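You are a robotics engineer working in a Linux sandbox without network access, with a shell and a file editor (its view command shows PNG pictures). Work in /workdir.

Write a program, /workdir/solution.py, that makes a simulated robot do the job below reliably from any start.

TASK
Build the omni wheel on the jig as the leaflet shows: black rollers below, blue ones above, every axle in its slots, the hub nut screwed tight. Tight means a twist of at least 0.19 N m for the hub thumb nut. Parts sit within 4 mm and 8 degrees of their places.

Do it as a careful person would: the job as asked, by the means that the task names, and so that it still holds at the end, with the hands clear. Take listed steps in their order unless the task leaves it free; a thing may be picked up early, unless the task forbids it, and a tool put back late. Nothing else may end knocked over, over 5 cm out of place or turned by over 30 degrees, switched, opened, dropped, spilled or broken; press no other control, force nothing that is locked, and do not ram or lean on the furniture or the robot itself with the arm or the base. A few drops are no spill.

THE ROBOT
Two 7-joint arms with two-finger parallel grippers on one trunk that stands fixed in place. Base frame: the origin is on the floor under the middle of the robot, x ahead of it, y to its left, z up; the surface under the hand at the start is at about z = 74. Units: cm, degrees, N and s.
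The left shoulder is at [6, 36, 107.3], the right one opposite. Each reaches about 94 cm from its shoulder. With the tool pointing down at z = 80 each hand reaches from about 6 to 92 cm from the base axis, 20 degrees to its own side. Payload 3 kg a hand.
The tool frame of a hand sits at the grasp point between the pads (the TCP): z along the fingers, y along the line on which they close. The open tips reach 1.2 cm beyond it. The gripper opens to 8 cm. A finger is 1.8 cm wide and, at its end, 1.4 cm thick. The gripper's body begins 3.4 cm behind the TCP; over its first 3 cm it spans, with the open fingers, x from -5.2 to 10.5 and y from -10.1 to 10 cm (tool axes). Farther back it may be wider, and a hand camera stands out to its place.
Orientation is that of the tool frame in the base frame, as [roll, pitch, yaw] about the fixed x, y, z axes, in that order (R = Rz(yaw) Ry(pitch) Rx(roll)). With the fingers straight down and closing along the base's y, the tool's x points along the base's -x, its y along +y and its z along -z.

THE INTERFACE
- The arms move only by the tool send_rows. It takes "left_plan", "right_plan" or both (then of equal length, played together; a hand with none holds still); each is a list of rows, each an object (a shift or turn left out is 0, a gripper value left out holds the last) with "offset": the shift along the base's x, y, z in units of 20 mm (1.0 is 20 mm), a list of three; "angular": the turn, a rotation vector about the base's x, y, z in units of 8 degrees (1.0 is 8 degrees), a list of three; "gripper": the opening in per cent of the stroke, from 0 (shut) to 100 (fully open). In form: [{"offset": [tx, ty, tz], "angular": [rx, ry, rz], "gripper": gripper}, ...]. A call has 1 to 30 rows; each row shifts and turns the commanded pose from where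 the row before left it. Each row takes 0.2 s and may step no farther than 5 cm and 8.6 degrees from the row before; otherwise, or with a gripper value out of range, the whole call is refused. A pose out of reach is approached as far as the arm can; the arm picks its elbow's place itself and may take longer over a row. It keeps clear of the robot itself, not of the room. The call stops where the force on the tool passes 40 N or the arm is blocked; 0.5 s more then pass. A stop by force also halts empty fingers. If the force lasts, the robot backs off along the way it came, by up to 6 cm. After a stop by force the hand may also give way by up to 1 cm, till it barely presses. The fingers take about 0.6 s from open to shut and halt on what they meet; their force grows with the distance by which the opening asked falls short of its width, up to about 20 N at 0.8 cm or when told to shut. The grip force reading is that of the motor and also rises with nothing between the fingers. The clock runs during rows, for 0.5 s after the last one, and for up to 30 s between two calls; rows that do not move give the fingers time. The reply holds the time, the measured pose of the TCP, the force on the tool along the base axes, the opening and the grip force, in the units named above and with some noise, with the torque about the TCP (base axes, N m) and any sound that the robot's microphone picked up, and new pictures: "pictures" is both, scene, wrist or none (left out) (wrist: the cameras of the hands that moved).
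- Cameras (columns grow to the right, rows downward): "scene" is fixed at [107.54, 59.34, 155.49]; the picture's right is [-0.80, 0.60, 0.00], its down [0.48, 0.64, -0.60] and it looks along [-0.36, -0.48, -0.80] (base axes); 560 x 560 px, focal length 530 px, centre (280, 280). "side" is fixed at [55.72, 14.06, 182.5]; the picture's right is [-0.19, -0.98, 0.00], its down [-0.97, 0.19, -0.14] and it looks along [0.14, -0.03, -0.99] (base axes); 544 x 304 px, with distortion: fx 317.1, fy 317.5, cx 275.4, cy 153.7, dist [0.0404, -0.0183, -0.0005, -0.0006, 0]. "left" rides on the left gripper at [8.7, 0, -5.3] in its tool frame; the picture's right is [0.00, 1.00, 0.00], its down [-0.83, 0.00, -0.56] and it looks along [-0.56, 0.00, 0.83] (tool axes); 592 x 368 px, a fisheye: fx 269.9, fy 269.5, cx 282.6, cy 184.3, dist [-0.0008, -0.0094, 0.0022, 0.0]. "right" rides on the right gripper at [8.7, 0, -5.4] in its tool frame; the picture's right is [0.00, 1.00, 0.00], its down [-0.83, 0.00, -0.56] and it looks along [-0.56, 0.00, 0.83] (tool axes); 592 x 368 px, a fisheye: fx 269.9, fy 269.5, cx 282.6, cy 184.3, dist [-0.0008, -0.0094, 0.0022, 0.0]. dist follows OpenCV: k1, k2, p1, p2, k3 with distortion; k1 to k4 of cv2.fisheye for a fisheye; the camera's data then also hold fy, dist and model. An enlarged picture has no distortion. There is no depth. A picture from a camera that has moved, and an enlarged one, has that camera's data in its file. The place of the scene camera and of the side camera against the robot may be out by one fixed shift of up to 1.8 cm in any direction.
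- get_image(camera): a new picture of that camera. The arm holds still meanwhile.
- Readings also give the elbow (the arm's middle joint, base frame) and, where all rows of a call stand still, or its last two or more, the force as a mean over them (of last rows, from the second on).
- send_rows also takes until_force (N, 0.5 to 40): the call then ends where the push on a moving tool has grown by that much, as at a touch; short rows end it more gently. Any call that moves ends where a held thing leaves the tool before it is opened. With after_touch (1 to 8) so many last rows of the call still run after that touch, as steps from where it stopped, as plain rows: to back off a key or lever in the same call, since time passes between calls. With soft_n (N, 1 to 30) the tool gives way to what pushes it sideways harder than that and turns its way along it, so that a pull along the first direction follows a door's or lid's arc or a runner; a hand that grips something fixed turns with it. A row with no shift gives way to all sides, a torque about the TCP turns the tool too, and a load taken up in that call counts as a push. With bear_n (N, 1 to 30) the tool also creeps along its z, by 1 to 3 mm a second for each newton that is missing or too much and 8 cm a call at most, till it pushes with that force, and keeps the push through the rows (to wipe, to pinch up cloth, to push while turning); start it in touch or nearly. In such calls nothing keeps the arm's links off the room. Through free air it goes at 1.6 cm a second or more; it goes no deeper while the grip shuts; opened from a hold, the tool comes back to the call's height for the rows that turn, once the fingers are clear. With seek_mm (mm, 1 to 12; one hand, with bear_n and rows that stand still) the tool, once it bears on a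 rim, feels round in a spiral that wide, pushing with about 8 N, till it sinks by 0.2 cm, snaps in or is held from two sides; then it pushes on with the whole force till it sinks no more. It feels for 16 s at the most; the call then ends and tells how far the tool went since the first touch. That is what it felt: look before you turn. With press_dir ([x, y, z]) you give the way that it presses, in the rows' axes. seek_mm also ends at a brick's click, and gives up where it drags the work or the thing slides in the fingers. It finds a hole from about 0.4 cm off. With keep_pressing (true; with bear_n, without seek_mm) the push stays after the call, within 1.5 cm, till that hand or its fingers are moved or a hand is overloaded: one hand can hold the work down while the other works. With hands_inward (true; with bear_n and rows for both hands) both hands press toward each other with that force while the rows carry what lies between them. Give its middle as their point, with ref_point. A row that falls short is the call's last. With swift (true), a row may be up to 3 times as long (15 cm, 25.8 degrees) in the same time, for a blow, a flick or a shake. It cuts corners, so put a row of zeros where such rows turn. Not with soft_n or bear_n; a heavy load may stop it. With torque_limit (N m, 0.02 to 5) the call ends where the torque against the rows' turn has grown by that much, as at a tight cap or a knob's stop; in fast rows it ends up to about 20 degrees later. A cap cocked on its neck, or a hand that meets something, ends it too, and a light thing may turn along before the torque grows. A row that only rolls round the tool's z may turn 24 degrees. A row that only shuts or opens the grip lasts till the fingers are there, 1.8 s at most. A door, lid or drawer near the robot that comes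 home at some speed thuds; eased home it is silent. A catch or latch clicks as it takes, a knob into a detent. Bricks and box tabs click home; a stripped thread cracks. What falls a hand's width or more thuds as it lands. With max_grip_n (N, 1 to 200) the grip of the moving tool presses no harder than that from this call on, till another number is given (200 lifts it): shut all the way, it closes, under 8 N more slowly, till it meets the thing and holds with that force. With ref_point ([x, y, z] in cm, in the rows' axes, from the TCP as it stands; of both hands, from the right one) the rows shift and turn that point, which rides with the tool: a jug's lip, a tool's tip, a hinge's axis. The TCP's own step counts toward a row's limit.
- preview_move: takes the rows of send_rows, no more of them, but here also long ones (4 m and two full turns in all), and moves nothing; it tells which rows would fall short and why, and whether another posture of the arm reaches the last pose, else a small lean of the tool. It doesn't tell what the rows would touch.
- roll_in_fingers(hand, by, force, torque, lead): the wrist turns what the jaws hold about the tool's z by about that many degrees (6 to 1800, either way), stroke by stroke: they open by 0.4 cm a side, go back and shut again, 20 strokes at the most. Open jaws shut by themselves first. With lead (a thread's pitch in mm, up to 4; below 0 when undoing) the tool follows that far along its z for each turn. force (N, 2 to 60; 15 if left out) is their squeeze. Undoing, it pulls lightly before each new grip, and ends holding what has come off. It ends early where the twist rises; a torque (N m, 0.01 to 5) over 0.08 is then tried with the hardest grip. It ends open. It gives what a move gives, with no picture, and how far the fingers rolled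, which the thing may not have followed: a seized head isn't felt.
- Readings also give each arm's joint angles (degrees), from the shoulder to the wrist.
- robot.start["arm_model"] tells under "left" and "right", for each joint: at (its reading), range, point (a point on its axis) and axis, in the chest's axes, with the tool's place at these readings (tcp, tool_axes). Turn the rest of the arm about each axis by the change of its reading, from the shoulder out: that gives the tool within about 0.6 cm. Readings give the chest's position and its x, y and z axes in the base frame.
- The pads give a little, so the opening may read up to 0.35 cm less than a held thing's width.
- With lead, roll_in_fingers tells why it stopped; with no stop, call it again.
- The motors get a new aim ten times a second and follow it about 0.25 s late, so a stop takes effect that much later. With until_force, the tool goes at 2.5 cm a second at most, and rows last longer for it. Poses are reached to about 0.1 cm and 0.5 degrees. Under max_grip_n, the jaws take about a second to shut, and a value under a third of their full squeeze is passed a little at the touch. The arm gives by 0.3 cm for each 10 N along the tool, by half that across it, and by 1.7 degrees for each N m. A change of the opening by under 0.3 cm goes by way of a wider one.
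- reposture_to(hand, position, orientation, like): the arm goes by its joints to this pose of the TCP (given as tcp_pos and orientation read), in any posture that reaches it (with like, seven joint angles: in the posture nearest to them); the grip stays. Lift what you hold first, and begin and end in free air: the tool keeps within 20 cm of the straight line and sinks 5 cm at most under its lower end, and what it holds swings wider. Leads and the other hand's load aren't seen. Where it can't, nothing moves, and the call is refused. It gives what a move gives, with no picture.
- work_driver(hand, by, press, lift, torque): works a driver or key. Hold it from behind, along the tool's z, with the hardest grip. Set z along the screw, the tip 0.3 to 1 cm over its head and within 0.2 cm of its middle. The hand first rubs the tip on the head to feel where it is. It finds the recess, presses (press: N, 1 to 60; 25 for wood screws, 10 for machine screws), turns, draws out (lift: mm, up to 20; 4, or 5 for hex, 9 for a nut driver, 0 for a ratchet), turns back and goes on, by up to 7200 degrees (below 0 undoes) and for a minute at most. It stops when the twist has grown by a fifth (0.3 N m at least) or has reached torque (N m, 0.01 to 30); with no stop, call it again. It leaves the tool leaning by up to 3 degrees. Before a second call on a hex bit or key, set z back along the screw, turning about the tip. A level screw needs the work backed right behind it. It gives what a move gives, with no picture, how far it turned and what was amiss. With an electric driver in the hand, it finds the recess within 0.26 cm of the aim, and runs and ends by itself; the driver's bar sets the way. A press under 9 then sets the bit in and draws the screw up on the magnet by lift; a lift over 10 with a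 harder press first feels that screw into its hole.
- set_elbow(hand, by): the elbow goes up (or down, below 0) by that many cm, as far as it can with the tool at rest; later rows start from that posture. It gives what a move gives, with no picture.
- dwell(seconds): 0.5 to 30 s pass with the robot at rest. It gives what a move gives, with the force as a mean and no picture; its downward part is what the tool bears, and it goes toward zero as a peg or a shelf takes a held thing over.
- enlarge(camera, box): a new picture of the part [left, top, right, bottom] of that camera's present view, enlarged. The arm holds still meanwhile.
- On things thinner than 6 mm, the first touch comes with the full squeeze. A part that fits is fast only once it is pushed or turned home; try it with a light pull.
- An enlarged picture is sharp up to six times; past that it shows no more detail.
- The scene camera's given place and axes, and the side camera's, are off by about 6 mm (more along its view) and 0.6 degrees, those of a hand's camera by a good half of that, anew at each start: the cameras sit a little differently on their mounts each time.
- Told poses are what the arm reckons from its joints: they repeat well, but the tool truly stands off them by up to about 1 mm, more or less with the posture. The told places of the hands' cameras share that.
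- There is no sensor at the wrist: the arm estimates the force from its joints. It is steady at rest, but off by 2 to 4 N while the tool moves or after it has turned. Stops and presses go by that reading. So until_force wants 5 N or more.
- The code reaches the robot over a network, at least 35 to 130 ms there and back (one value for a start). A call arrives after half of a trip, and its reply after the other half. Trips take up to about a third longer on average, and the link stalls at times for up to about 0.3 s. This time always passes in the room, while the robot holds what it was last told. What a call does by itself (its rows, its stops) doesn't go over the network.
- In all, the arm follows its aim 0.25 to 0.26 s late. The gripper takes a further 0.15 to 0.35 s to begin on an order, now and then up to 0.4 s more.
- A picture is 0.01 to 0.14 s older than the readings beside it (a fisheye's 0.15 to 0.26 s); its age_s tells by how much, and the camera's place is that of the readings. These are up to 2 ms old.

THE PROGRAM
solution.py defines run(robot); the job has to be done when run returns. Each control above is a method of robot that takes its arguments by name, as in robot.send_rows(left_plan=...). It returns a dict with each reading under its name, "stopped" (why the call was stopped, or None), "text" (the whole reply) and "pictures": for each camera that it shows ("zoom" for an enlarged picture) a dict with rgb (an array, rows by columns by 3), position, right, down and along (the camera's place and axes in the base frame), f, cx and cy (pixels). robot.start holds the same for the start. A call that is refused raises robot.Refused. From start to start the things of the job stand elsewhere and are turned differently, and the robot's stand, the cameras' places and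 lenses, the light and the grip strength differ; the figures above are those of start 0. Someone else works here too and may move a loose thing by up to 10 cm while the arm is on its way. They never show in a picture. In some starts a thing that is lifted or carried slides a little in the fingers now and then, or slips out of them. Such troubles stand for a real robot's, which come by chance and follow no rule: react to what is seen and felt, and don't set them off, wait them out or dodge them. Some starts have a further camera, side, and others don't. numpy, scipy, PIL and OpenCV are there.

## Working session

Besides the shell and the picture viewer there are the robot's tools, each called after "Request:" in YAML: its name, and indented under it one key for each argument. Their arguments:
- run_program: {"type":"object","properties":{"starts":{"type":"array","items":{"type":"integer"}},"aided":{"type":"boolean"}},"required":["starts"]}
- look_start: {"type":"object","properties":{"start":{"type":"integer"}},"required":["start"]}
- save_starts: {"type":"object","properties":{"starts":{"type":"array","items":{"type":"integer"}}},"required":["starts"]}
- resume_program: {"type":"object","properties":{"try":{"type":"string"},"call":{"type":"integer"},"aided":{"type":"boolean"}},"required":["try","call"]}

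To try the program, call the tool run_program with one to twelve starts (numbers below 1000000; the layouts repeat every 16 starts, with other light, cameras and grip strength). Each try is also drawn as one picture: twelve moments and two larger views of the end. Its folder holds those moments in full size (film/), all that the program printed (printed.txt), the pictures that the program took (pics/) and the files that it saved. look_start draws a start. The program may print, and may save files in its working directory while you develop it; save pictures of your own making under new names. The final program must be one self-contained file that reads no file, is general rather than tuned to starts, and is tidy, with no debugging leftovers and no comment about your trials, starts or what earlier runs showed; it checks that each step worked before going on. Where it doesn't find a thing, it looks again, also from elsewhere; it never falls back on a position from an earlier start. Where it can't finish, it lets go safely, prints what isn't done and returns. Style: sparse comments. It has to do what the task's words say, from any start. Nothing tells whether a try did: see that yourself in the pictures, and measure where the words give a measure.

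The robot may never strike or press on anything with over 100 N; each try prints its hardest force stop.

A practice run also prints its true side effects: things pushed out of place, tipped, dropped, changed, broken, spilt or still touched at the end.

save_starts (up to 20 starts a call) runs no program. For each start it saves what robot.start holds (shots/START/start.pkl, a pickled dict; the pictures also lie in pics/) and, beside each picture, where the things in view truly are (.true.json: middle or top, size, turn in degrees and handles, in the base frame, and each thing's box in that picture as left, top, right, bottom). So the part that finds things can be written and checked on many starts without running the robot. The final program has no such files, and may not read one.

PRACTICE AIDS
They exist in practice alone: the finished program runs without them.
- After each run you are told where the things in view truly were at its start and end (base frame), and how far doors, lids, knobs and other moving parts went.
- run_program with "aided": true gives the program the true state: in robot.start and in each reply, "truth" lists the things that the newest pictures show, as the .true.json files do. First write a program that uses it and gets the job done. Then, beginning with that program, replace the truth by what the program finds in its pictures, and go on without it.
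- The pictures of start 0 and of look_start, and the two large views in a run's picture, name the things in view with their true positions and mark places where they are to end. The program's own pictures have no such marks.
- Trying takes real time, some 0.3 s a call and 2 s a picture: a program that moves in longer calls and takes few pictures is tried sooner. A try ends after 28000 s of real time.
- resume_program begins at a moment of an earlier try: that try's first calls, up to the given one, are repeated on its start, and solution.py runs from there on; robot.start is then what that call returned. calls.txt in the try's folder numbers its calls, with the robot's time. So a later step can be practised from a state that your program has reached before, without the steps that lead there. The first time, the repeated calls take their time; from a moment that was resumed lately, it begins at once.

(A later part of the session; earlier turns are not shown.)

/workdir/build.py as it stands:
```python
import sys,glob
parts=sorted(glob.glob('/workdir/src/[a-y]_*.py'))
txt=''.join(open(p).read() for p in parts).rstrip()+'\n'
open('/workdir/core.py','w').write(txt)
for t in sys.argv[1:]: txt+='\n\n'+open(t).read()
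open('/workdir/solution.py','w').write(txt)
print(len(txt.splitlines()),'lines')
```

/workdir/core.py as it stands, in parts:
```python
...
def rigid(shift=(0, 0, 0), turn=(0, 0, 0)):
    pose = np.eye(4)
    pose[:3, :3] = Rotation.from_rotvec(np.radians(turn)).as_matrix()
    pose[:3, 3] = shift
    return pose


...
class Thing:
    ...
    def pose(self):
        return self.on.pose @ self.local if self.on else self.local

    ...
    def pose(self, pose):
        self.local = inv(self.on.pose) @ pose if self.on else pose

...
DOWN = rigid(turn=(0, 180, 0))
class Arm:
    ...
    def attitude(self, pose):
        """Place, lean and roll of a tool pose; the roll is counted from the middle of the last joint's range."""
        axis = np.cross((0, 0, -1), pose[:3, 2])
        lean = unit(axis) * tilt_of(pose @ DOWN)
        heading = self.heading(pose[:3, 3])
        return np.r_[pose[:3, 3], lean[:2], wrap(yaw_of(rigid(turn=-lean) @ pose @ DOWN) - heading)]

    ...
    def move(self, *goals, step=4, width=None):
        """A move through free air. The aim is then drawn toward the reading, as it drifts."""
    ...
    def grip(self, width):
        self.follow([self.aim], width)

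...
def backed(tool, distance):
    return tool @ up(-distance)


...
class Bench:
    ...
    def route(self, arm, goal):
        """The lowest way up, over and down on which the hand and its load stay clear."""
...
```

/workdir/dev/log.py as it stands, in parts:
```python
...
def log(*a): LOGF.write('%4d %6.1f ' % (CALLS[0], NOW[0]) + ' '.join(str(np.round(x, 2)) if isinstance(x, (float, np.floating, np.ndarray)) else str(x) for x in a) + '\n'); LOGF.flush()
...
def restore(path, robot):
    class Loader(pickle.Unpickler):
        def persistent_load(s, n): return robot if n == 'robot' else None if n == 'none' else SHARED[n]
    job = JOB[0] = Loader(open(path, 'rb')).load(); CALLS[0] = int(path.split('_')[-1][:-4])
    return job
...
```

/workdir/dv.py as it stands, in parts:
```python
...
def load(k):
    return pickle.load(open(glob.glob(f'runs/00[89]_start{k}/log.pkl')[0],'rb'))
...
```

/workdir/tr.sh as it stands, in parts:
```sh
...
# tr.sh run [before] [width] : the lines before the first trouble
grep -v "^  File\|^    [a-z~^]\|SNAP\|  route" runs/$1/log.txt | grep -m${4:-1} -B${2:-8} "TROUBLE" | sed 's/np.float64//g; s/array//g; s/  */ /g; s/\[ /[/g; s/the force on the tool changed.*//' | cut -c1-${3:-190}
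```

```bash
cd /workdir && grep -v "route\|follow\|^left_\|^chest" runs/018_start6/log.txt | sed 's/  */ /g' | cut -c1-620; python3 -c "
import pickle
m=pickle.load(open('shots/0/start.pkl','rb'))['arm_model']['right']
for k,v in m.items(): print(k,v)"
```

```text
 395 723.8 PV [ 94. -32. 76. 1. -40. 135.] 0.82 {'stopped': None, 'right hand would fall short': 'row 2, 3 (row 2: joint 7 at its end (1 is at the shoulder); short by 5.5 cm and 17.0 degrees; another posture of the arm reaches the last pose)'} right hand would fall short: row 2, 3 (row 2: joint 7 at its end (1 is at the shoulder); short by 5.5 cm and 17.0 degrees; another posture of the arm reaches the last pose)
 395 723.8 PV [ 94. -32. 76. 1. -30. 135.] -0.25 {'stopped': None, 'right hand would fall short': 'row 2, 3 (row 2: joint 7 at its end (1 is at the shoulder); short by 7.5 cm and 24.0 degrees; another posture of the arm reaches the last pose)'} right hand would fall short: row 2, 3 (row 2: joint 7 at its end (1 is at the shoulder); short by 7.5 cm and 24.0 degrees; another posture of the arm reaches the last pose)
 395 723.8 PV [ 94. -32. 76. 2. -48. 135.] 1.05 {'stopped': None, 'right hand would fall short': 'row 2, 3 (row 2: joint 7 at its end (1 is at the shoulder); short by 3.6 cm and 11.0 degrees; another posture of the arm reaches the last pose)'} right hand would fall short: row 2, 3 (row 2: joint 7 at its end (1 is at the shoulder); short by 3.6 cm and 11.0 degrees; another posture of the arm reaches the last pose)
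 395 723.8 PV [ 94. -32. 76. 1. -30. -45.] -0.25 {'stopped': None, 'every row is in reach': ''} every row is in reach
 395 723.8 PV [ 94. -32. 76. 1. -40. -45.] 0.82 {'stopped': None, 'every row is in reach': ''} every row is in reach
 395 723.8 PV [ 94. -32. 76. 1. -35. -45.] 0.39 {'stopped': None, 'every row is in reach': ''} every row is in reach
 397 735.0 time_s: 735.0
right_tcp_pos: [91.31, -32.43, 78.74]
right_orientation: [-179.8, -40.1, 1.9]
right_force: [0.5, -0.5, 1.4]
right_ft_torque: [-0.12, 0.17, 0.09]
right_grip_width: 8.0
right_grip_force: 0.0
right_joint angles: [-164.6, -72.4, 163.8, 61.8, 45.5, 9.3, -208.7]
right_elbow: [37.99, -29.62, 109.33]
right joints allow a turn about the tool's z of: [340.0, 0.0]
at [22.08, 6.79, 4.93, 122.05, -0.75, 51.23, 27.49]
range [[-164.0, 164.0], [-99.0, 99.0], [-164.0, 164.0], [6.0, 174.0], [-164.0, 164.0], [-33.0, 179.0], [-209.0, 119.0]]
point [[6.0, -36.0, 0.0], [6.0, -36.0, 0.0], [9.46, -34.6, 31.38], [16.76, -30.87, 30.41], [47.95, -14.79, 12.77], [47.95, -14.79, 12.77], [55.75, -10.74, 2.06]]
axis [[0.0, 0.0, 1.0], [-0.3759, 0.9267, 0.0], [0.1095, 0.0444, 0.993], [-0.4536, 0.8911, 0.0102], [0.6915, 0.3592, -0.6267], [-0.4609, 0.8874, 0.0], [-0.0006, -0.0003, -1.0]]
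slides [False, False, False, False, False, False, False]
tcp [55.75, -10.74, -7.94]
tool_axes [[-1.0, 0.0008, 0.0006], [0.0008, 1.0, -0.0003], [-0.0006, -0.0003, -1.0]]
```

```bash
cd /workdir && cat > dev/x1.py <<'EOF'
def main(robot):
    J = restore('/workdir/runs/016_start6/state_394.pkl', robot); nut = J.nut
    def jj(arm, tag): log('J', arm.name, tag, arm.attitude(arm.pose).round(), np.round(LAST[0][arm.name + '_joint angles']), np.round(LAST[0][arm.name + '_elbow']))
    for arm in J.arms: arm.grip(5); jj(arm, 'now')
    def mv(arm, goal, tag):
        try: arm.move(*J.route(arm, goal))
        except Trouble: pass
        jj(arm, tag)
    L, R = J.arms
    mv(L, rigid((56, 64, 102)) @ DOWN, 'park2')
    mv(R, rigid((62, -20, 90)) @ DOWN, 'rack'); mv(R, rigid((75, -5, 95)) @ DOWN, 'wheel')
    mv(R, rigid((56, -64, 102)) @ DOWN, 'park2')
    g = rigid(nut.pose[:3, 3], (0, 0, 182)) @ rigid((0, 0, 1.7), (0, 40, 0)) @ DOWN
    mv(R, backed(g, 4), 'nut'); mv(R, rigid((40, -46, 102)) @ DOWN, 'park'); mv(R, rigid((75, -5, 95)) @ DOWN, 'wheel')
    mv(R, rigid((40, -46, 102)) @ DOWN, 'park'); mv(R, rigid((62, -36, 100)) @ DOWN, 'over'); mv(R, rigid((56, -64, 102)) @ DOWN, 'park2')
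EOF
python3 build.py dev/log.py dev/x1.py
```

```text
1337 lines
```

Request:
resume_program:
  try: "016_start6"
  call: 394

```text
start 6: the program ran to its end; ended at 775 s after 14 calls; force stops 0; side effects: none; picture: runs/019_start6/film.png
truly, at the start (base frame, cm): wheel hub middle [87.5, -39.6, 78.3], turned -51.0 degrees; red spoke plate middle [79.1, 14.1, 74.7], turned -18.0 degrees; white spoke plate middle [77.3, -18.1, 75.2], turned -35.0 degrees; yellow cover plate middle [74.0, 32.5, 74.7], turned -90.0 degrees; black roller middle [62.0, 26.5, 75.6], turned -90.0 degrees; black roller middle [62.0, 21.9, 75.6], turned -90.0 degrees; black roller middle [62.0, 17.3, 75.6], turned -90.0 degrees; black roller middle [62.0, 12.7, 75.6], turned -90.0 degrees; black roller middle [62.0, 8.1, 75.6], turned -90.0 degrees; black roller middle [62.0, 3.5, 75.6], turned -90.0 degrees; blue roller middle [62.0, -5.5, 75.6], turned -90.0 degrees; blue roller middle [62.0, -10.1, 75.6], turned -90.0 degrees; blue roller middle [62.0, -14.7, 75.6], turned -90.0 degrees; blue roller middle [62.0, -19.3, 75.6], turned -90.0 degrees; blue roller middle [62.0, -23.9, 75.6], turned -90.0 degrees; blue roller middle [62.0, -28.5, 75.6], turned -90.0 degrees
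truly, at the end (base frame, cm): wheel hub middle [78.0, -1.0, 79.7], turned 90.0 degrees; red spoke plate middle [78.0, -1.0, 78.3], turned -28.0 degrees; white spoke plate middle [78.0, -1.0, 80.2], turned 151.0 degrees; yellow cover plate middle [78.0, -1.0, 82.2], turned -88.0 degrees; black roller middle [78.3, -7.4, 78.5], turned -88.0 degrees; black roller middle [72.4, 2.0, 78.5], turned -28.0 degrees; black roller middle [83.4, 2.4, 78.5], turned 32.0 degrees; black roller middle [77.7, 5.4, 78.5], turned 91.0 degrees; black roller middle [72.6, -4.4, 78.5], turned 32.0 degrees; blue roller middle [81.4, -6.4, 81.0], turned -59.0 degrees; blue roller middle [74.9, -6.5, 81.0], turned 61.0 degrees; blue roller middle [71.7, -1.1, 81.0], turned 1.0 degrees; blue roller middle [74.8, 4.5, 81.0], turned -59.0 degrees; blue roller middle [81.1, 4.5, 81.0], turned -119.0 degrees; blue roller middle [84.4, -0.9, 81.0], turned -179.0 degrees; hub thumb nut middle [93.7, -32.2, 74.9], turned -80.0 degrees
```

```bash
cd /workdir && grep " J \|SHORT\|Error" runs/019_start6/log.txt | sed 's/  */ /g; s/\. / /g' | cut -c1-150
```

```text
 395 719.0 J left now [77 -1 87 -5 -9 44.] [ 17 57 16 64 -16 51 6.] [ 35 25 118.]
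 396 720.3 J right now [ 40 -46 102 -0 0 -29.] [-72 -51 54 154 42 69 -50.] [ 6 -14 131.]
 397 726.8 J left park2 [ 56 64 102 0 0 16.] [-26 7 -3 117 0 56 -29.] [ 17 42 138.]
 398 731.3 J right rack [ 62 -20 90 -0 0 -61.] [-99 -52 106 115 59 63 -20.] [ 18 -11 125.]
 399 734.8 J right wheel [ 75 -5 95 -0 0 -69.] [-121 -65 116 65 56 80 3.] [ 28 -14 118.]
 400 740.5 J right park2 [ 56 -64 102 0 -0 -15.] [-135 -38 95 115 42 67 -58.] [ 26 -28 132.]
 402 749.2 J right nut [ 91 -32 79 1 -40 134.] [-164 -72 163 62 46 9 -208.] [ 38 -29 109.]
 404 758.1 J right park [ 40 -46 102 0 -0 -29.] [-76 -55 56 154 46 72 -53.] [ 7 -12 129.]
 405 763.4 J right wheel [ 75 -5 95 -0 0 -69.] [-120 -67 112 64 60 82 2.] [ 28 -14 117.]
 406 768.8 J right park [ 40 -46 102 -0 -0 -29.] [-76 -54 56 154 45 71 -53.] [ 7 -12 129.]
 407 771.9 J right over [ 62 -36 100 -0 0 -45.] [-104 -44 93 118 48 69 -33.] [ 19 -16 130.]
 408 775.2 J right park2 [ 56 -64 102 0 -0 -16.] [-136 -38 95 114 42 68 -58.] [ 26 -28 131.]
```

```bash
cd /workdir; for r in 016_start4 016_start6 016_start9; do echo == $r; grep -v "SNAP\|  route" runs/$r/log.txt | grep -B17 "TURNED" | grep "jig\|hub\|until\|TURNED" | sed 's/np.float64//g; s/array//g; s/  */ /g; s/\[ /[/g; s/ T \[.*//; s/ at \[.*//; s/follow.*until_force/feel/' | cut -c1-110 | tail -11; done; cat runs/016*/log.txt | grep " held " | awk '{print $5,$6,$8,$9}' | sed 's/moved//; s/match//' | awk '{n=$1" "$2; v=$NF; if ($2+0>0) {n=$1; v=$2} else v=$3; c[n]++; if(!(n in m)||v<m[n]) m[n]=v; s[n]+=v} END{for(n in c) print n,c[n],m[n],s[n]/c[n]}'
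```

```text
== 016_start4
 137 283.4 feel': 10} err [-0.01 -0.01 -0.07] [0.09 0.07 0.17] w 3.98 F [-0.9 -0.7 1.9]
 142 292.0 locate 45 jig match 0.71 moved [-0.03 0.07 -0.04] [0.07 -0.02 -0.23]
 142 292.0 held 45 hub match 0.87 moved [0.15 0.04 0.02] [0.11 -0.04 0.48]
 144 295.0 feel': 14} err [0.03 -0.06 0.18] [0.22 -0.01 -0.05] w 2.35 F [-0.5 -0.5 1.9]
 145 295.0 locate 46 jig match 1.0 moved [-0.03 -0.07 -0.06] [0.01 -0.04 0.26]
 145 295.0 held 46 hub match 0.86 moved [0.04 -0.03 0. ] [-0.04 -0.09 -0.02]
 145 295.0 RESULT hub [0.09 0.11 0.25]
 148 299.2 locate 47 jig match 0.96 moved [0.01 0.02 -0.09] [-0.01 -0.04 -0. ]
 148 299.2 locate 47 hub match 0.88 moved [-0.05 0. 0.14] [0.14 0.64 -0.37]
 148 299.2 RESULT hub [0.05 0.14 0.66]
 148 299.2 TURNED [True, True, True, True, False, False] -2 left 1.22
== 016_start6
 315 588.9 feel': 10} err [0.03 -0.02 0.01] [0.03 -0.04 -0.12] w 4.0 F [0.3 -0.3 1.4]
 320 595.7 locate 99 jig match 0.87 moved [-0. 0.1 -0.03] [0. -0.01 -0.38]
 320 595.7 held 99 hub match 0.88 moved [0.26 0.01 0.03] [0.36 -1.04 -0.06]
 322 598.9 feel': 14} err [-0.03 0.04 0.2 ] [-0.22 -0.19 -0.14] w 2.36 F [-0.8 -0.1 -0.8]
 323 598.9 locate 100 jig match 0.0 moved [0.05 -0.01 -0.03] [-0. -0.01 0.05]
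 323 598.9 held 100 hub match 0.88 moved [0.03 0.01 -0.01] [0.33 0.19 0.24]
 323 598.9 RESULT hub [0.04 0.09 0.11]
 326 603.5 locate 101 jig match 0.72 moved [-0.01 -0.02 -0.04] [0.02 0.01 -0.06]
 326 603.5 locate 101 hub match 0.72 moved [-0.01 0.01 0.17] [0.05 -1.41 -0.15]
 326 603.5 RESULT hub [0.02 0.17 1.41]
 326 603.5 TURNED [False, False, False, True, True, True] -1 right 2.54
== 016_start9
 279 490.9 RESULT hub [0.77 1.65 4.28]
 281 491.9 locate 88 jig match 0.37 moved [0. 0.11 -0. ] [0.02 -0.03 -0.15]
 281 491.9 held 88 hub match 0.89 moved [0.06 0.02 -0.02] [-0.04 -0.17 0.01]
 283 494.9 feel': 18} err [0.05 -0.03 0.1 ] [-0.13 -0.28 0.08] w 2.37 F [2.1 -1.2 -5. ]
 284 494.9 locate 89 jig match 0.83 moved [0.01 -0.08 -0.04] [-0.04 -0.02 0.88]
 284 494.9 held 89 hub match 0.89 moved [0.04 -0.02 0.05] [0.17 -0.23 -0.22]
 284 494.9 RESULT hub [0.11 0.09 0.52]
 287 498.2 locate 90 jig match 0.62 moved [-0.13 -0.01 -0.02] [-0. 0. 0.07]
 287 498.2 locate 90 hub match 0.87 moved [0.14 -0.03 0.1 ] [0.19 0. -1.34]
 287 498.2 RESULT hub [0.14 0.1 0.19]
 287 498.2 TURNED [False, True, True, True, True, False] -2 left 1.58
hub [0.58 1  0
blue roller 42 0.55 0.852857
hub [0.01 1  0
hub [0.02 1  0
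nut [-0.04 2  0
black roller 69 0.33 0.818261
hub [-0.01 1  0
hub [ 16  0
hub [0.04 1  0
hub [-0.02 2  0
hub [-0.21 2  0
hub [-0.8 1  0
hub [-0.04 1  0
hub [0.15 1  0
hub [-0.05 1  0
red plate 12 0.55 0.81
hub [-0.06 1  0
hub [0.26 1  0
white plate 11 0.54 0.818182
stopped in 2 5 7
cover [-0.01 2  0
cover [ 3  0
hub [-0.25 1  0
cover [-0.02 1  0
cover [-0.03 1  0
hub [-0. 3  0
cover [-0.04 1  0
```

```bash
cd /workdir && ls && wc -l src/*.py && cat src/a_geometry.py
```

```text
base.py
build.py
cam.py
core.py
d2.py
d3.py
d4.py
dev
dims.py
dl.py
dry.py
dv.py
ex1.py
lay.py
layouts.pkl
lg.sh
mklay.py
mont.py
o1.py
pics
runs
shots
solution.py
src
start0
t.py
t_cal.py
t_dims.py
t_dims2.py
t_find.py
t_plan.py
t_plan2.py
t_rack.py
t_white.py
tr.sh
v
  287 src/a_geometry.py
  295 src/b_vision.py
  130 src/c_arms.py
   98 src/d_plans.py
   98 src/e_bench.py
  319 src/f_job.py
 1227 total
"""Builds the omni wheel on its jig: hub, red plate, black rollers, white plate, blue rollers, cover, nut.

Every part is found by fitting a model of its edges to wrist pictures. Grasps and paths are
chosen against the same models. Lengths are in cm, angles in degrees, poses are 4 x 4 matrices.
"""
import collections
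import itertools

import cv2
import numpy as np
from numpy.linalg import inv, norm
from scipy.spatial import cKDTree
from scipy.spatial.transform import Rotation

TABLE = 74.0
HANDS = ("left", "right")


class Trouble(Exception):
    """A step did not go as planned."""


# ---------------------------------------------------------------- poses

def rigid(shift=(0, 0, 0), turn=(0, 0, 0)):
    pose = np.eye(4)
    pose[:3, :3] = Rotation.from_rotvec(np.radians(turn)).as_matrix()
    pose[:3, 3] = shift
    return pose


def spin(angle):
    return rigid(turn=(0, 0, angle))


def up(height):
    return rigid((0, 0, height))


def about(point, angle):
    """A turn about the upright line through the point."""
    return rigid(point) @ spin(angle) @ rigid(-point)


def apply(pose, points):
    return points @ pose[:3, :3].T + pose[:3, 3]


def turn_of(pose):
    return np.degrees(Rotation.from_matrix(pose[:3, :3]).as_rotvec())


def yaw_of(pose):
    return np.degrees(np.arctan2(pose[1, 0], pose[0, 0]))


def tilt_of(pose):
    return np.degrees(np.arccos(np.clip(pose[2, 2], -1, 1)))


def wrap(angle, period=360):
    return (angle + period / 2) % period - period / 2


def unit(v):
    return v / (norm(v, axis=-1, keepdims=True) + 1e-12)


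def thin(points, count):
    return points[np.linspace(0, len(points) - 1, min(count, len(points))).astype(int)]


def crossing(start, end, low, high):
    """Where, from 0 to 1, each segment enters and leaves a box."""
    step = end - start + 1e-9
    a, b = (low - start) / step, (high - start) / step
    return np.maximum(np.minimum(a, b).max(-1), 0), np.minimum(np.maximum(a, b).min(-1), 1)


# ---------------------------------------------------------------- shapes

def polar(radius, angle):
    angle = np.radians(angle)
    return np.stack([radius * np.cos(angle), radius * np.sin(angle)], -1)


def circle(radius, corners=48, start=0):
    return polar(radius, start + np.arange(corners) * 360 / corners)


def hexagon(across, start=30):
    return circle(across / np.sqrt(3), 6, start)


def repeated(half, count, start=0):
    """An outline of `count` equal sectors, from the half of one that lies above the x axis."""
    half = np.array(half, float)
    sector = np.vstack([half[::-1] * [1, -1], half])
    return np.vstack([sector @ spin(start + k * 360 / count)[:2, :2].T for k in range(count)])


def spokes(start=0, pocket=0):
    """Six spokes with a roller's gap at `start`, and axle pockets of that half width."""
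    notch = [(6.4 - pocket, 2), (6.4 - pocket, 2.7), (6.4 + pocket, 2.7), (6.4 + pocket, 2)]
    half = [*polar(2.7, np.array([5.7, 17.2])), (5.6, 2.54), (5.6, 2)]
    return repeated(half + (notch if pocket else []) + [*polar(7.5, np.array([15.47, 21.3, 27.1]))], 6, start)


def rails(pockets):
    rail = [(3.1, -13.3), (3.1, 13.3), (2.1, 13.3)]
    for y in RACK_PLACES[::-1] if pockets else ():
        rail += [(2.1, y + .35), (2.75, y + .35), (2.75, y - .35), (2.1, y - .35)]
    rail = np.array(rail + [(2.1, -13.3)])
    return rail, -rail


class Shape:
    def survey(self, points):
        """Keeps the bounds, points on the faces that look up, and a cloud for clearance checks."""
        self.low, self.high = points.min(0) - .02, points.max(0) + .02
        self.middle = (self.low + self.high) / 2
        self.radius = norm(points[:, :2], axis=1).max()
        pitch = min(.5, self.radius / 8)
        grid = np.mgrid[self.low[0]:self.high[0]:pitch, self.low[1]:self.high[1]:pitch, self.high[2]:self.low[2]:-.05]
        grid = np.moveaxis(grid, 0, -1).reshape(-1, grid.shape[-1], 3)
        solid = self.inside(grid)
        self.tops = grid[np.arange(len(grid)), solid.argmax(1)][solid.any(1)]
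        points = np.vstack([points, self.tops])
        self.cloud = points[np.unique(np.round(points / .3), axis=0, return_index=True)[1]]

    def hides(self, points, eye):
        enter, leave = crossing(points, eye, self.low, self.high)
        near = np.flatnonzero(enter < leave)
        share = enter[near, None] + (leave - enter)[near, None] * np.linspace(.1, 1, 36) ** 1.6
        hidden = np.zeros(len(points), bool)
        hidden[near] = self.inside(points[near, None] + share[..., None] * (eye - points[near, None])).any(1)
        return hidden


class Stack(Shape):
    """Extruded outlines on top of each other; a layer is its top height and its outlines."""
    CELL = .025

    def __init__(self, period, step, *layers):
        self.period, self.rests = period, [(np.eye(4), period)]
        self.levels = np.array([0] + [layer[0] for layer in layers])
        self.half = (np.abs(np.vstack([o for layer in layers for o in layer[1:]])).max(0) / self.CELL).astype(int) + 3
        self.solid = np.zeros((len(layers) + 2, *(2 * self.half[::-1] + 1)), np.uint8)
        edges = []
        for k, (top, *outlines) in enumerate(layers):
            cv2.fillPoly(self.solid[k + 1], [np.int32((o / self.CELL + self.half) * 16 + .5) for o in outlines], 1, shift=4)
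            for outline in outlines:
                edges += self.trace(outline, self.levels[k], top, step)
        points, along = np.array(edges)[:, :3], np.array(edges)[:, 3:]
        upright = along[:, 2] > 0
        first = np.where(upright[:, None], [1, 0, 0], [0, 0, 1])
        around = np.einsum("kc,cnd->nkd", circle(1, 12, 15), np.array([first, np.cross(along, first)]))
        filled = self.inside(points[:, None] + .07 * around)
        crease = (filled.sum(1) >= 1) & (filled.sum(1) <= 4 + upright)
        self.creases = points[crease], along[crease], -unit((around * filled[..., None]).sum(1))[crease]
        self.survey(points[crease])

    @staticmethod
    def trace(outline, bottom, top, step):
        edges = []
        for before, corner, after in zip(np.roll(outline, 1, 0), outline, np.roll(outline, -1, 0)):
            side = after - corner
            count = max(1, round(norm(side) / step))
            edges += [(*(corner + side * (k + .5) / count), z, *unit(side), 0) for k in range(count) for z in (bottom, top)]
            if unit(side) @ unit(corner - before) < .8:
                count = int((top - bottom) / step)
                edges += [(*corner, bottom + (top - bottom) * (k + .5) / count, 0, 0, 1) for k in range(count)]
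        return edges

    def inside(self, points):
        cell = np.clip(points[..., :2] / self.CELL + self.half + .5, 0, 2 * self.half).astype(int)
        return self.solid[np.searchsorted(self.levels, points[..., 2]), cell[..., 1], cell[..., 0]] > 0

    def edges(self, eye):
        return self.creases


class Barrel(Shape):
    """A roller with its axle along x."""
    period = 180
    END, AXLE, PIN, BELLY, TAPER = 1.9, 2.59, .235, 1.19, .24 / 1.9 ** 2

    def __init__(self):
        self.rests = [(up(self.BELLY), 180)]
        x, angle = np.mgrid[-self.AXLE:self.AXLE:21j, 0:360:20].reshape(2, -1)
        self.survey(np.c_[x, polar(self.girth(x), angle)])

    def girth(self, x):
        return np.where(abs(x) <= self.END, self.BELLY - self.TAPER * x ** 2, self.PIN)

    def inside(self, points):
        return (abs(points[..., 0]) < self.AXLE) & (norm(points[..., 1:], axis=-1) < self.girth(points[..., 0]))

    def edges(self, eye):
        found = []
        for end, count in ((self.END, 40), (self.AXLE, 14)):
            rim = circle(1, count)
            for sign in (-1, 1):
                x = np.full(count, sign * end)
                found.append((np.c_[x, rim * self.girth(end)], np.c_[0 * x, -rim[:, 1], rim[:, 0]], unit(np.c_[x / end, rim])))
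        for x in (np.linspace(-1.8, 1.8, 26), np.linspace(2.05, 2.45, 4), -np.linspace(2.05, 2.45, 4)):
            girth, slope = self.girth(x), np.where(abs(x) < self.END, -2 * self.TAPER * x, 0)
            cosine = (girth + slope * (eye[0] - x)) / norm(eye[1:])
            for sign in (-1, 1):
                out = polar(1, np.degrees(np.arctan2(eye[2], eye[1]) + sign * np.arccos(np.clip(cosine, -1, 1))))
                outline = np.c_[x, out * girth[:, None]]
                found.append([part[abs(cosine) < .9] for part in (outline, unit(np.gradient(outline, axis=0)), np.c_[0 * x, out])])
        return [np.vstack(part) for part in zip(*found)]


class Loaded(Shape):
    """A rack with its rollers, which give it its colour."""
    period, rests = 180, [(np.eye(4), 180)]

    def __init__(self, rack, roller, places):
        self.parts = [(rack, np.zeros(3))] + [(roller, place) for place in places]
        self.survey(np.vstack([shape.cloud + place for shape, place in self.parts]))
        self.tops = np.vstack([thin(roller.tops[roller.tops[:, 2] > .7], 40) + place for place in places])

    def inside(self, points):
        return np.any([shape.inside(points - place) for shape, place in self.parts], 0)

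    def edges(self, eye):
        found = [(shape.edges(eye - place), place) for shape, place in self.parts]
        return [np.vstack(part) for part in zip(*[(points + place, along, out) for (points, along, out), place in found])]


RACK_PLACES = 4.6 * (np.arange(6) - 2.5)
BORE = hexagon(2.45)
BOLTS = [circle(.41, 10) + corner for corner in circle(6.22, 4, 45)]
JIG = Stack(180, .3, (1.3, circle(7.78, 4, 45)), (1.47, circle(3), hexagon(2.46, 0), *BOLTS),
            (2.85, circle(3), hexagon(2.46, 0)), (3, circle(3), hexagon(2.77, 0)))
SOCKET = Stack(60, .15, (2.85, circle(2.2), hexagon(2.46, 0)), (3, circle(2.2), hexagon(2.77, 0)))
RACK = Stack(180, .3, (.32, circle(np.sqrt(2), 4, 45) * [3.1, 13.3]), (1.38, *rails(False)), (1.78, *rails(True)))
HUB = Stack(60, .2, (1.6, hexagon(2.4)), (2.1, circle(2.38)), (7.2, hexagon(2.4)), (7.4, hexagon(2)), (8.7, circle(.5, 16)))
RED = Stack(60, .3, (.7, spokes(), BORE), (1.25, spokes(0, .275), BORE), (1.4, spokes(0, .425), BORE))
WHITE = Stack(60, .3, (.5, spokes(), BORE), (1.1, circle(2.7), BORE), (1.8, spokes(30), BORE),
              (2.35, spokes(30, .275), BORE), (2.5, spokes(30, .425), BORE))
COVER = Stack(60, .3, (.5, spokes(30), BORE), (1.5, circle(2.7), BORE))
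KNOB = repeated(polar(np.array([2.1, 2, 1.96]), np.array([5.6, 14, 21.5])), 8)
NUT = Stack(45, .15, (.4, circle(1.1, 24), circle(.65, 20)), (1.8, KNOB, circle(.65, 20)))
ROLLER = Barrel()
FULL_RACK = Loaded(RACK, ROLLER, [np.array([0, y, 1.6]) for y in RACK_PLACES])


class Thing:
    """A part or fixture. It follows what it is `on`: another thing or the arm that holds it."""

    def __init__(self, name, shape, colour, local=None, on=None):
        self.name, self.shape, self.colour, self.local, self.on = name, shape, colour, local, on

    @property
    def pose(self):
        return self.on.pose @ self.local if self.on else self.local

    @pose.setter
    def pose(self, pose):
        self.local = inv(self.on.pose) @ pose if self.on else pose

    def rest_on(self, carrier):
        pose, self.on = self.pose, carrier
        self.pose = pose

    def rides(self, carrier):
        return self.on is carrier or isinstance(self.on, Thing) and self.on.rides(carrier)

    def cloud(self):
        return apply(self.pose, self.shape.cloud)

    def centre(self):
        return apply(self.pose, self.shape.middle)


def gripper_boxes(width):
    """Low and high corners in the tool frame: fingers and palm first, then what stands behind them."""
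    a = width / 2
    finger = [(-.9, a, -.6, .9, a + 1.45, 1.2), (-1.05, a, -2, 1.05, a + 2, -.6), (-1.05, a, -3.4, 1.05, a + 2.6, -2)]
    boxes = finger + [(x0, -y1, z0, x1, -y0, z1) for x0, y0, z0, x1, y1, z1 in finger]
    boxes += [(-2.1, -10.1, -5, 2.1, 10.1, -3.4), (-3.2, -10.1, -10.4, 3.2, 10.1, -5), (-5.2, -1.7, -8.2, -2.6, 1.7, -4.5),
              (7.2, -1.5, -8.4, 10.6, 1.5, -4.9), (2.7, -1.5, -10, 8, 1.5, -6.5), (-4.6, -9, -24, 4.6, 9, -10.4)]
    return np.array(boxes).reshape(-1, 2, 3)
```

```bash
cd /workdir && cat src/b_vision.py
```

```text
# ---------------------------------------------------------------- vision

# Bounds on log(red / green), log(blue / green) and log brightness, each less that of the table.
COLOURS = {
    "table": ((-.08, -.09, -1.2), (.055, .065, .6)),
    "red": ((.6, -.4, -2), (3, .4, 1)),
    "yellow": ((.1, -3, -1.2), (.6, -.6, 1)),
    "blue": ((-1, .4, -1.6), (-.15, 2, .5)),
    "black": ((.03, .02, -3), (.3, .3, -.7)),
    "grey": ((.04, .05, -1.2), (.25, .25, .1)),
    "pale": ((.05, -.05, -.5), (.22, .2, 1)),
}


def table_grid(step, xs=(52, 104), ys=(-62, 66)):
    return np.mgrid[xs[0]:xs[1]:step, ys[0]:ys[1]:step, TABLE:TABLE + 1].reshape(3, -1).T


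def camera_pose(picture):
    pose = rigid(picture["position"])
    pose[:3, :3] = Rotation.from_matrix(np.c_[picture["right"], picture["down"], picture["along"]]).as_matrix()
    return pose


class View:
    """An undistorted wrist picture with the pose of its camera."""

    def __init__(self, picture, mount, tool, width, ground=None):
        self.told = camera_pose(picture)
        self.eye = self.told @ mount
        self.focal, self.middle = picture["f"], np.array([picture["cx"], picture["cy"]]) - .5
        self.tool, self.width = tool, width
        self.rgb = np.float32(picture["rgb"])
        self.size = np.array(self.rgb.shape[1::-1])
        self.tone = cv2.GaussianBlur(16 * np.sqrt(self.rgb + 6), (0, 0), .9)
        dx, dy = (cv2.Sobel(self.tone, -1, *order) / 8 for order in ((1, 0), (0, 1)))
        xx, yy, xy = (dx * dx).sum(2), (dy * dy).sum(2), (dx * dy).sum(2)
        self.noise = max(np.median(xx + yy), .3)
        self.grain = np.dstack([xx - yy, 2 * xy]) / (xx + yy + 12 * self.noise)[..., None]
        light = np.log(cv2.GaussianBlur(self.rgb, (0, 0), 1.2) + 8)
        self.tints = np.dstack([light[..., 0] - light[..., 1], light[..., 2] - light[..., 1], light.mean(2)])
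        self.ground = self.table_tint() if ground is None else ground

    def project(self, points):
        local = (points - self.eye[:3, 3]) @ self.eye[:3, :3]
        return self.middle + self.focal * local[..., :2] / np.maximum(local[..., 2:], .1)

    def scale(self, point):
        """Pixels to a cm at that point."""
        return self.focal / max((point - self.eye[:3, 3]) @ self.eye[:3, 2], 1)

    def shows(self, pixels):
        return ((pixels > 3) & (pixels < self.size - 4)).all(-1)

    def pick(self, image, pixels):
        cell = np.clip(pixels + .5, 0, self.size - 1).astype(int)
        values = image[cell[..., 1], cell[..., 0]]
        values[~self.shows(pixels)] = 0
        return values

    def table_tint(self):
        """The middle tint of the greener spots on the table."""
        pixels = self.project(table_grid(1, (58, 90), (-50, 50)))
        tints = self.pick(self.tints, pixels[self.shows(pixels)])
        return np.median(tints[tints[:, 0] < np.percentile(tints[:, 0], 60)], 0)

    def coloured(self, colour):
        return cv2.inRange(self.tints, *(np.array(COLOURS[colour]) + self.ground)) > 0

    def share(self, thing, others):
        """How much of the thing's top has its colour here."""
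        points = apply(thing.pose, thing.shape.tops)
        points = points[self.clear(points + (0, 0, .1), [thing] + others)]
        return self.pick(self.coloured(thing.colour), self.project(points)).sum() / max(len(points), 5)

    def covered(self, things, grow=0):
        """The pixels that the things and the fingers take up."""
        mask = np.zeros(self.rgb.shape[:2], np.uint8)
        corners = [apply(self.tool, np.array(list(itertools.product(*box.T)))) for box in gripper_boxes(self.width)[:6]]
        for points in [thing.cloud() for thing in things] + corners:
            outline = cv2.convexHull(np.int32(np.clip(self.project(points), -3000, 3000)))
            cv2.fillConvexPoly(mask, outline, 1)
            cv2.polylines(mask, [outline], True, 1, 1 + int(2 * grow * min(self.scale(points[0]), 30)))
        return mask > 0

    def clear(self, points, things):
        """Which points are in the picture and behind neither the gripper nor one of the things."""
        seen = self.shows(self.project(points))
        local, eye = apply(inv(self.tool), points), apply(inv(self.tool), self.eye[:3, 3])
        for low, high in gripper_boxes(self.width)[:8]:
            enter, leave = crossing(local, eye, low - .12, high + .12)
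            seen &= enter >= leave
        for thing in things:
            back = inv(thing.pose)
            seen[seen] = ~thing.shape.hides(apply(back, points[seen]), apply(back, self.eye[:3, 3]))
        return seen

    def edges(self, thing, others):
        """Points and directions of the thing's edges that this view should show, in its own frame."""
        points, along, out = thing.shape.edges(apply(inv(thing.pose), self.eye[:3, 3]))
        seen = self.clear(apply(thing.pose, points + .04 * out), [thing] + [o for o in others if o is not thing])
        return points[seen], along[seen]

    def measure(self, points, along, reach):
        """For each edge point: the edge's normal in the picture, how far off a real edge lies, and its weight."""
        pixels = self.project(points)
        tangent = unit(self.project(points + .01 * along) - pixels)
        normal = np.c_[-tangent[:, 1], tangent[:, 0]]
        steps = np.arange(-round(reach) - 2, round(reach) + 2.1, .5)
        profile = 0
        for side in (-2, 0, 2):
            line = np.float32(pixels[:, None] + normal[:, None] * steps[:, None] + tangent[:, None] * side)
            profile = profile + cv2.remap(self.tone, line, None, cv2.INTER_LINEAR, borderMode=cv2.BORDER_REPLICATE) / 3
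        slope, steps = norm(profile[:, 4:] - profile[:, :-4], axis=2) / 2, steps[3:-3]
        peak = (slope[:, 1:-1] >= slope[:, :-2]) & (slope[:, 1:-1] > slope[:, 2:])
        merit = peak * np.minimum(slope[:, 1:-1], 15) ** .7 * np.exp(-(steps / reach) ** 2)
        best, rows = merit.argmax(1), np.arange(len(points))
        a, b, c = (slope[rows, best + k] for k in range(3))
        offset = steps[best] + .25 * (a - c) / np.minimum(a - 2 * b + c, -1e-6)
        return normal, offset, peak.any(1) * np.clip((b / np.sqrt(self.noise) - 1.2) / 4, 0, 1)

    def leverage(self, points, normal, frame):
        """How the points move along their normals as they shift and turn in `frame`."""
        local = apply(inv(self.eye), points)
        pull = np.c_[normal, -(normal * local[:, :2]).sum(1) / local[:, 2]] * self.focal / local[:, 2:]
        pull = pull @ self.eye[:3, :3].T @ frame[:3, :3]
        return np.c_[pull, np.radians(np.cross(apply(inv(frame), points), pull))]

    def match(self, thing, others):
        """The share of the thing's edges that the picture bears out."""
        points, along = self.edges(thing, others)
        if len(points) < 25:
            return 0
        _, offset, weight = self.measure(apply(thing.pose, points), along @ thing.pose[:3, :3].T, 4)
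        slack = np.clip(.035 * self.scale(thing.centre()), .8, 2.5)
        return np.mean(np.minimum(3 * weight, 1) * (abs(offset) < slack))

    def seek(self, thing, others, frame, span):
        """Moves the thing to where its edges suit best, trying shifts and turns in `frame` up to `span`."""
        points, along = self.edges(thing, others)
        if len(points) < 25:
            return 0
        pose = inv(frame) @ thing.pose
        points, along = apply(pose, thin(points, 220)), thin(along, 220) @ pose[:3, :3].T
        arm = np.percentile(norm(points, axis=1), 80)
        spans = np.r_[span[:3], np.radians(span[3:]) * arm]
        step = max(spans[:3].max() / 6, .12)
        tries = [np.linspace(-s, s, 2 * n + 1) if n else [0] for s, n in zip(span, np.round(spans / step).astype(int))]
        shifts = np.array(list(itertools.product(*tries[:3])))
        grain = cv2.GaussianBlur(self.grain, (0, 0), max(.45 * step * self.scale(thing.centre()), .8))
        best = -1, None
        for turn in itertools.product(*tries[3:]):
            turned = frame @ rigid(turn=turn)
            at = apply(turned, points)
            x, y = unit(self.project(at + .01 * along @ turned[:3, :3].T) - self.project(at)).T
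            pixels = self.project(at + (shifts @ frame[:3, :3].T)[:, None])
            score = (self.pick(grain, pixels) * np.c_[y * y - x * x, -2 * x * y]).sum(2).mean(1)
            if score.max() > best[0]:
                best = score.max(), rigid(shifts[score.argmax()], turn)
        thing.pose = frame @ best[1] @ pose
        return best[0]


def fit(views, spreads, others, reaches=(.3, .2, .12, .08, .08), mount=None):
    """Fits poses to the views' edges. `spreads` gives each thing a frame and how far it may be off in it.

    With `mount`, the camera's place on the hand is fitted too and returned.
    """
    things, starts = list(spreads), [thing.pose for thing in spreads]
    sigma = [spreads[thing][1] for thing in things]
    if mount is not None:
        sigma += [(.4, .4, .4, .5, .5, .5)] + [(.04,) * 6] * len(views)
    prior = 1 / np.ravel(sigma) ** 2
    state, count, edges = np.zeros((len(sigma), 6)), len(things), {}
    for v, view in enumerate(views if mount is not None else ()):
        off = inv(view.told @ mount) @ view.eye
        state[count + 1 + v] = *off[:3, 3], *turn_of(off)
    for turn, reach in enumerate(reaches):
        hessian, gradient = np.diag(prior), -prior * state.ravel()
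        for (v, view), (k, thing) in itertools.product(enumerate(views), enumerate(things)):
            if turn % 3 == 0:
                edges[v, k] = view.edges(thing, others)
            points, along = edges[v, k]
            if len(points) < 10:
                continue
            points = apply(thing.pose, points)
            pixels = np.clip(reach * view.scale(thing.centre()), 2.5, 24)
            normal, offset, weight = view.measure(points, along @ thing.pose[:3, :3].T, pixels)
            weight = weight / (1 + (offset / (.3 * pixels)) ** 2) ** 2 / (.5 * pixels) ** 2
            rows = np.zeros((len(points), len(sigma), 6))
            rows[:, k] = view.leverage(points, normal, spreads[thing][0])
            if mount is not None:
                rows[:, count] = rows[:, count + 1 + v] = -view.leverage(points, normal, view.eye)
            rows = rows.reshape(len(points), -1)
            hessian += rows.T @ (rows * weight[:, None])
            gradient += rows.T @ (weight * offset)
        state += np.linalg.solve(hessian, gradient).reshape(-1, 6)
        moves = [rigid(x[:3], x[3:]) for x in state]
        for thing, start, move in zip(things, starts, moves):
            thing.pose = spreads[thing][0] @ move @ inv(spreads[thing][0]) @ start
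        if mount is not None:
            for view, move in zip(views, moves[count + 1:]):
                view.eye = view.told @ mount @ moves[count] @ move
    return None if mount is None else mount @ moves[count]


def upright_frame(thing):
    return rigid(thing.centre())


class Floor:
    """What the table looks like from above: where it is bare, and what stands on it besides the parts."""
    STEP, LOW, HIGH = .5, np.array([36, -84]), np.array([128, 84])

    def __init__(self, views):
        self.shape = tuple(((self.HIGH - self.LOW) / self.STEP).astype(int))
        self.cells = table_grid(self.STEP, *zip(self.LOW, self.HIGH))
        self.bare = self.anywhere(views, lambda view: view.coloured("table") & ~view.covered([]))
        self.wide = cv2.dilate(np.uint8(self.opened(~self.bare, 8)).reshape(self.shape), np.ones((7, 7))) > 0

    def anywhere(self, views, mask):
        seen = [view.pick(mask(view), view.project(self.cells)) for view in views]
        return self.opened(np.any(seen, 0), .5)

    def opened(self, mask, radius):
        disc = cv2.getStructuringElement(cv2.MORPH_ELLIPSE, (int(2 * radius / self.STEP) + 1,) * 2)
        return cv2.morphologyEx(np.uint8(mask).reshape(self.shape), cv2.MORPH_OPEN, disc).ravel() > 0

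    def clutter(self, views, things):
        """Points for what isn't a part: low things, and the leaflet as a wall that leans back."""
        free = self.anywhere(views, lambda view: view.coloured("table") & ~view.covered([]) | view.covered(things, .8) & ~view.covered([], .8))
        taken = self.opened(~free, .5)
        paper = self.anywhere(views, lambda view: view.coloured("pale"))
        paper = cv2.morphologyEx(np.uint8(paper).reshape(self.shape), cv2.MORPH_CLOSE, np.ones((15, 15)))
        paper = self.opened(paper.ravel() & taken & (self.cells[:, 0] > 75), 3)
        depth = self.STEP * cv2.distanceTransform(np.uint8(paper).reshape(self.shape), cv2.DIST_L2, 3).ravel()
        sparse = (np.indices(self.shape) % 2 == 0).all(0).ravel()
        points = [self.cells[taken & sparse] + (0, 0, height) for height in (1, 2.8)]
        points += [self.cells[(depth > height / 5 - .5) & (depth <= height / 5) & (depth > 0)] + (0, 0, height) for height in range(4, 30, 2)]
        return np.vstack(points)

    def places(self, step):
        """A grid over the table, without what is too large to be a part."""
        grid = table_grid(step)
        return grid[~self.wide[tuple(((grid[:, :2] - self.LOW) / self.STEP).astype(int).T)]]


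def likely_poses(views, thing, others, floor):
    """Poses on the table at which the thing's colour fills its outline and bare table lies around it."""
    shape, maps = thing.shape, []
    for view in views:
        own, seen = view.coloured(thing.colour), ~view.covered([])
        alike = [other for other in others if view.pick(own, view.project(other.cloud())).mean() > .25]
        around = view.coloured("table") | view.covered(others)
        maps.append(np.float32(np.dstack([own & ~view.covered(alike), around & seen, seen])))

    def shares(places, points):
        votes = sum(view.pick(image, view.project(places[:, None] + points)) for view, image in zip(views, maps))
        return (votes[..., :2] / np.maximum(votes[..., 2:], 1)).mean(1)

    places = floor.places(np.clip(shape.radius / 6, .5, .9))
    guesses = [spin(yaw) @ rest for rest, period in shape.rests for yaw in np.arange(0, period, np.degrees(1.5 / shape.radius))]
    scores = np.zeros((len(guesses), len(places)))
    for score, guess in zip(scores, guesses):
        cloud, ways = apply(guess, shape.cloud), np.c_[circle(1, 16), np.zeros(16)]
        around = cloud[(cloud @ ways.T).argmax(0)] + 1.2 * ways
        around = np.vstack([around, (around + np.roll(around, 1, 0)) / 2])
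        tops = apply(guess, thin(shape.tops, 47))
        near = np.flatnonzero(shares(places, thin(tops, 5))[:, 0] > .35)
        score[near] = shares(places[near], tops)[:, 0] * (1 + shares(places[near], around)[:, 1])
    for _ in range(8):
        guess, place = np.unravel_index(scores.argmax(), scores.shape)
        if scores[guess, place] < .6:
            return
        scores[:, norm(places - places[place], axis=1) < max(2.2, .55 * shape.radius)] = 0
        yield rigid(places[place]) @ guesses[guess]


def find(views, thing, others, floor):
    """Looks for the thing anywhere on the table and leaves it at the best place. Returns the match."""
    best, shape = (0, thing.pose), thing.shape
    for guess in likely_poses(views, thing, others, floor):
        for view in views:
            thing.pose = guess
            if view.shows(view.project(apply(guess, shape.tops))).mean() < .7:
                continue
            view.seek(thing, others, upright_frame(thing), (1.7, 1.7, shape.radius / 12, 0, 0, min(86 / shape.radius, shape.period / 2)))
            fit([view], {thing: (upright_frame(thing), (1, 1, .5, .4, .4, 6))}, others)
            if view.share(thing, others) > .7:
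                best = max(best, (view.match(thing, others), thing.pose), key=lambda found: found[0])
        if best[0] > .58:
            break
    match, thing.pose = best
    return match
```

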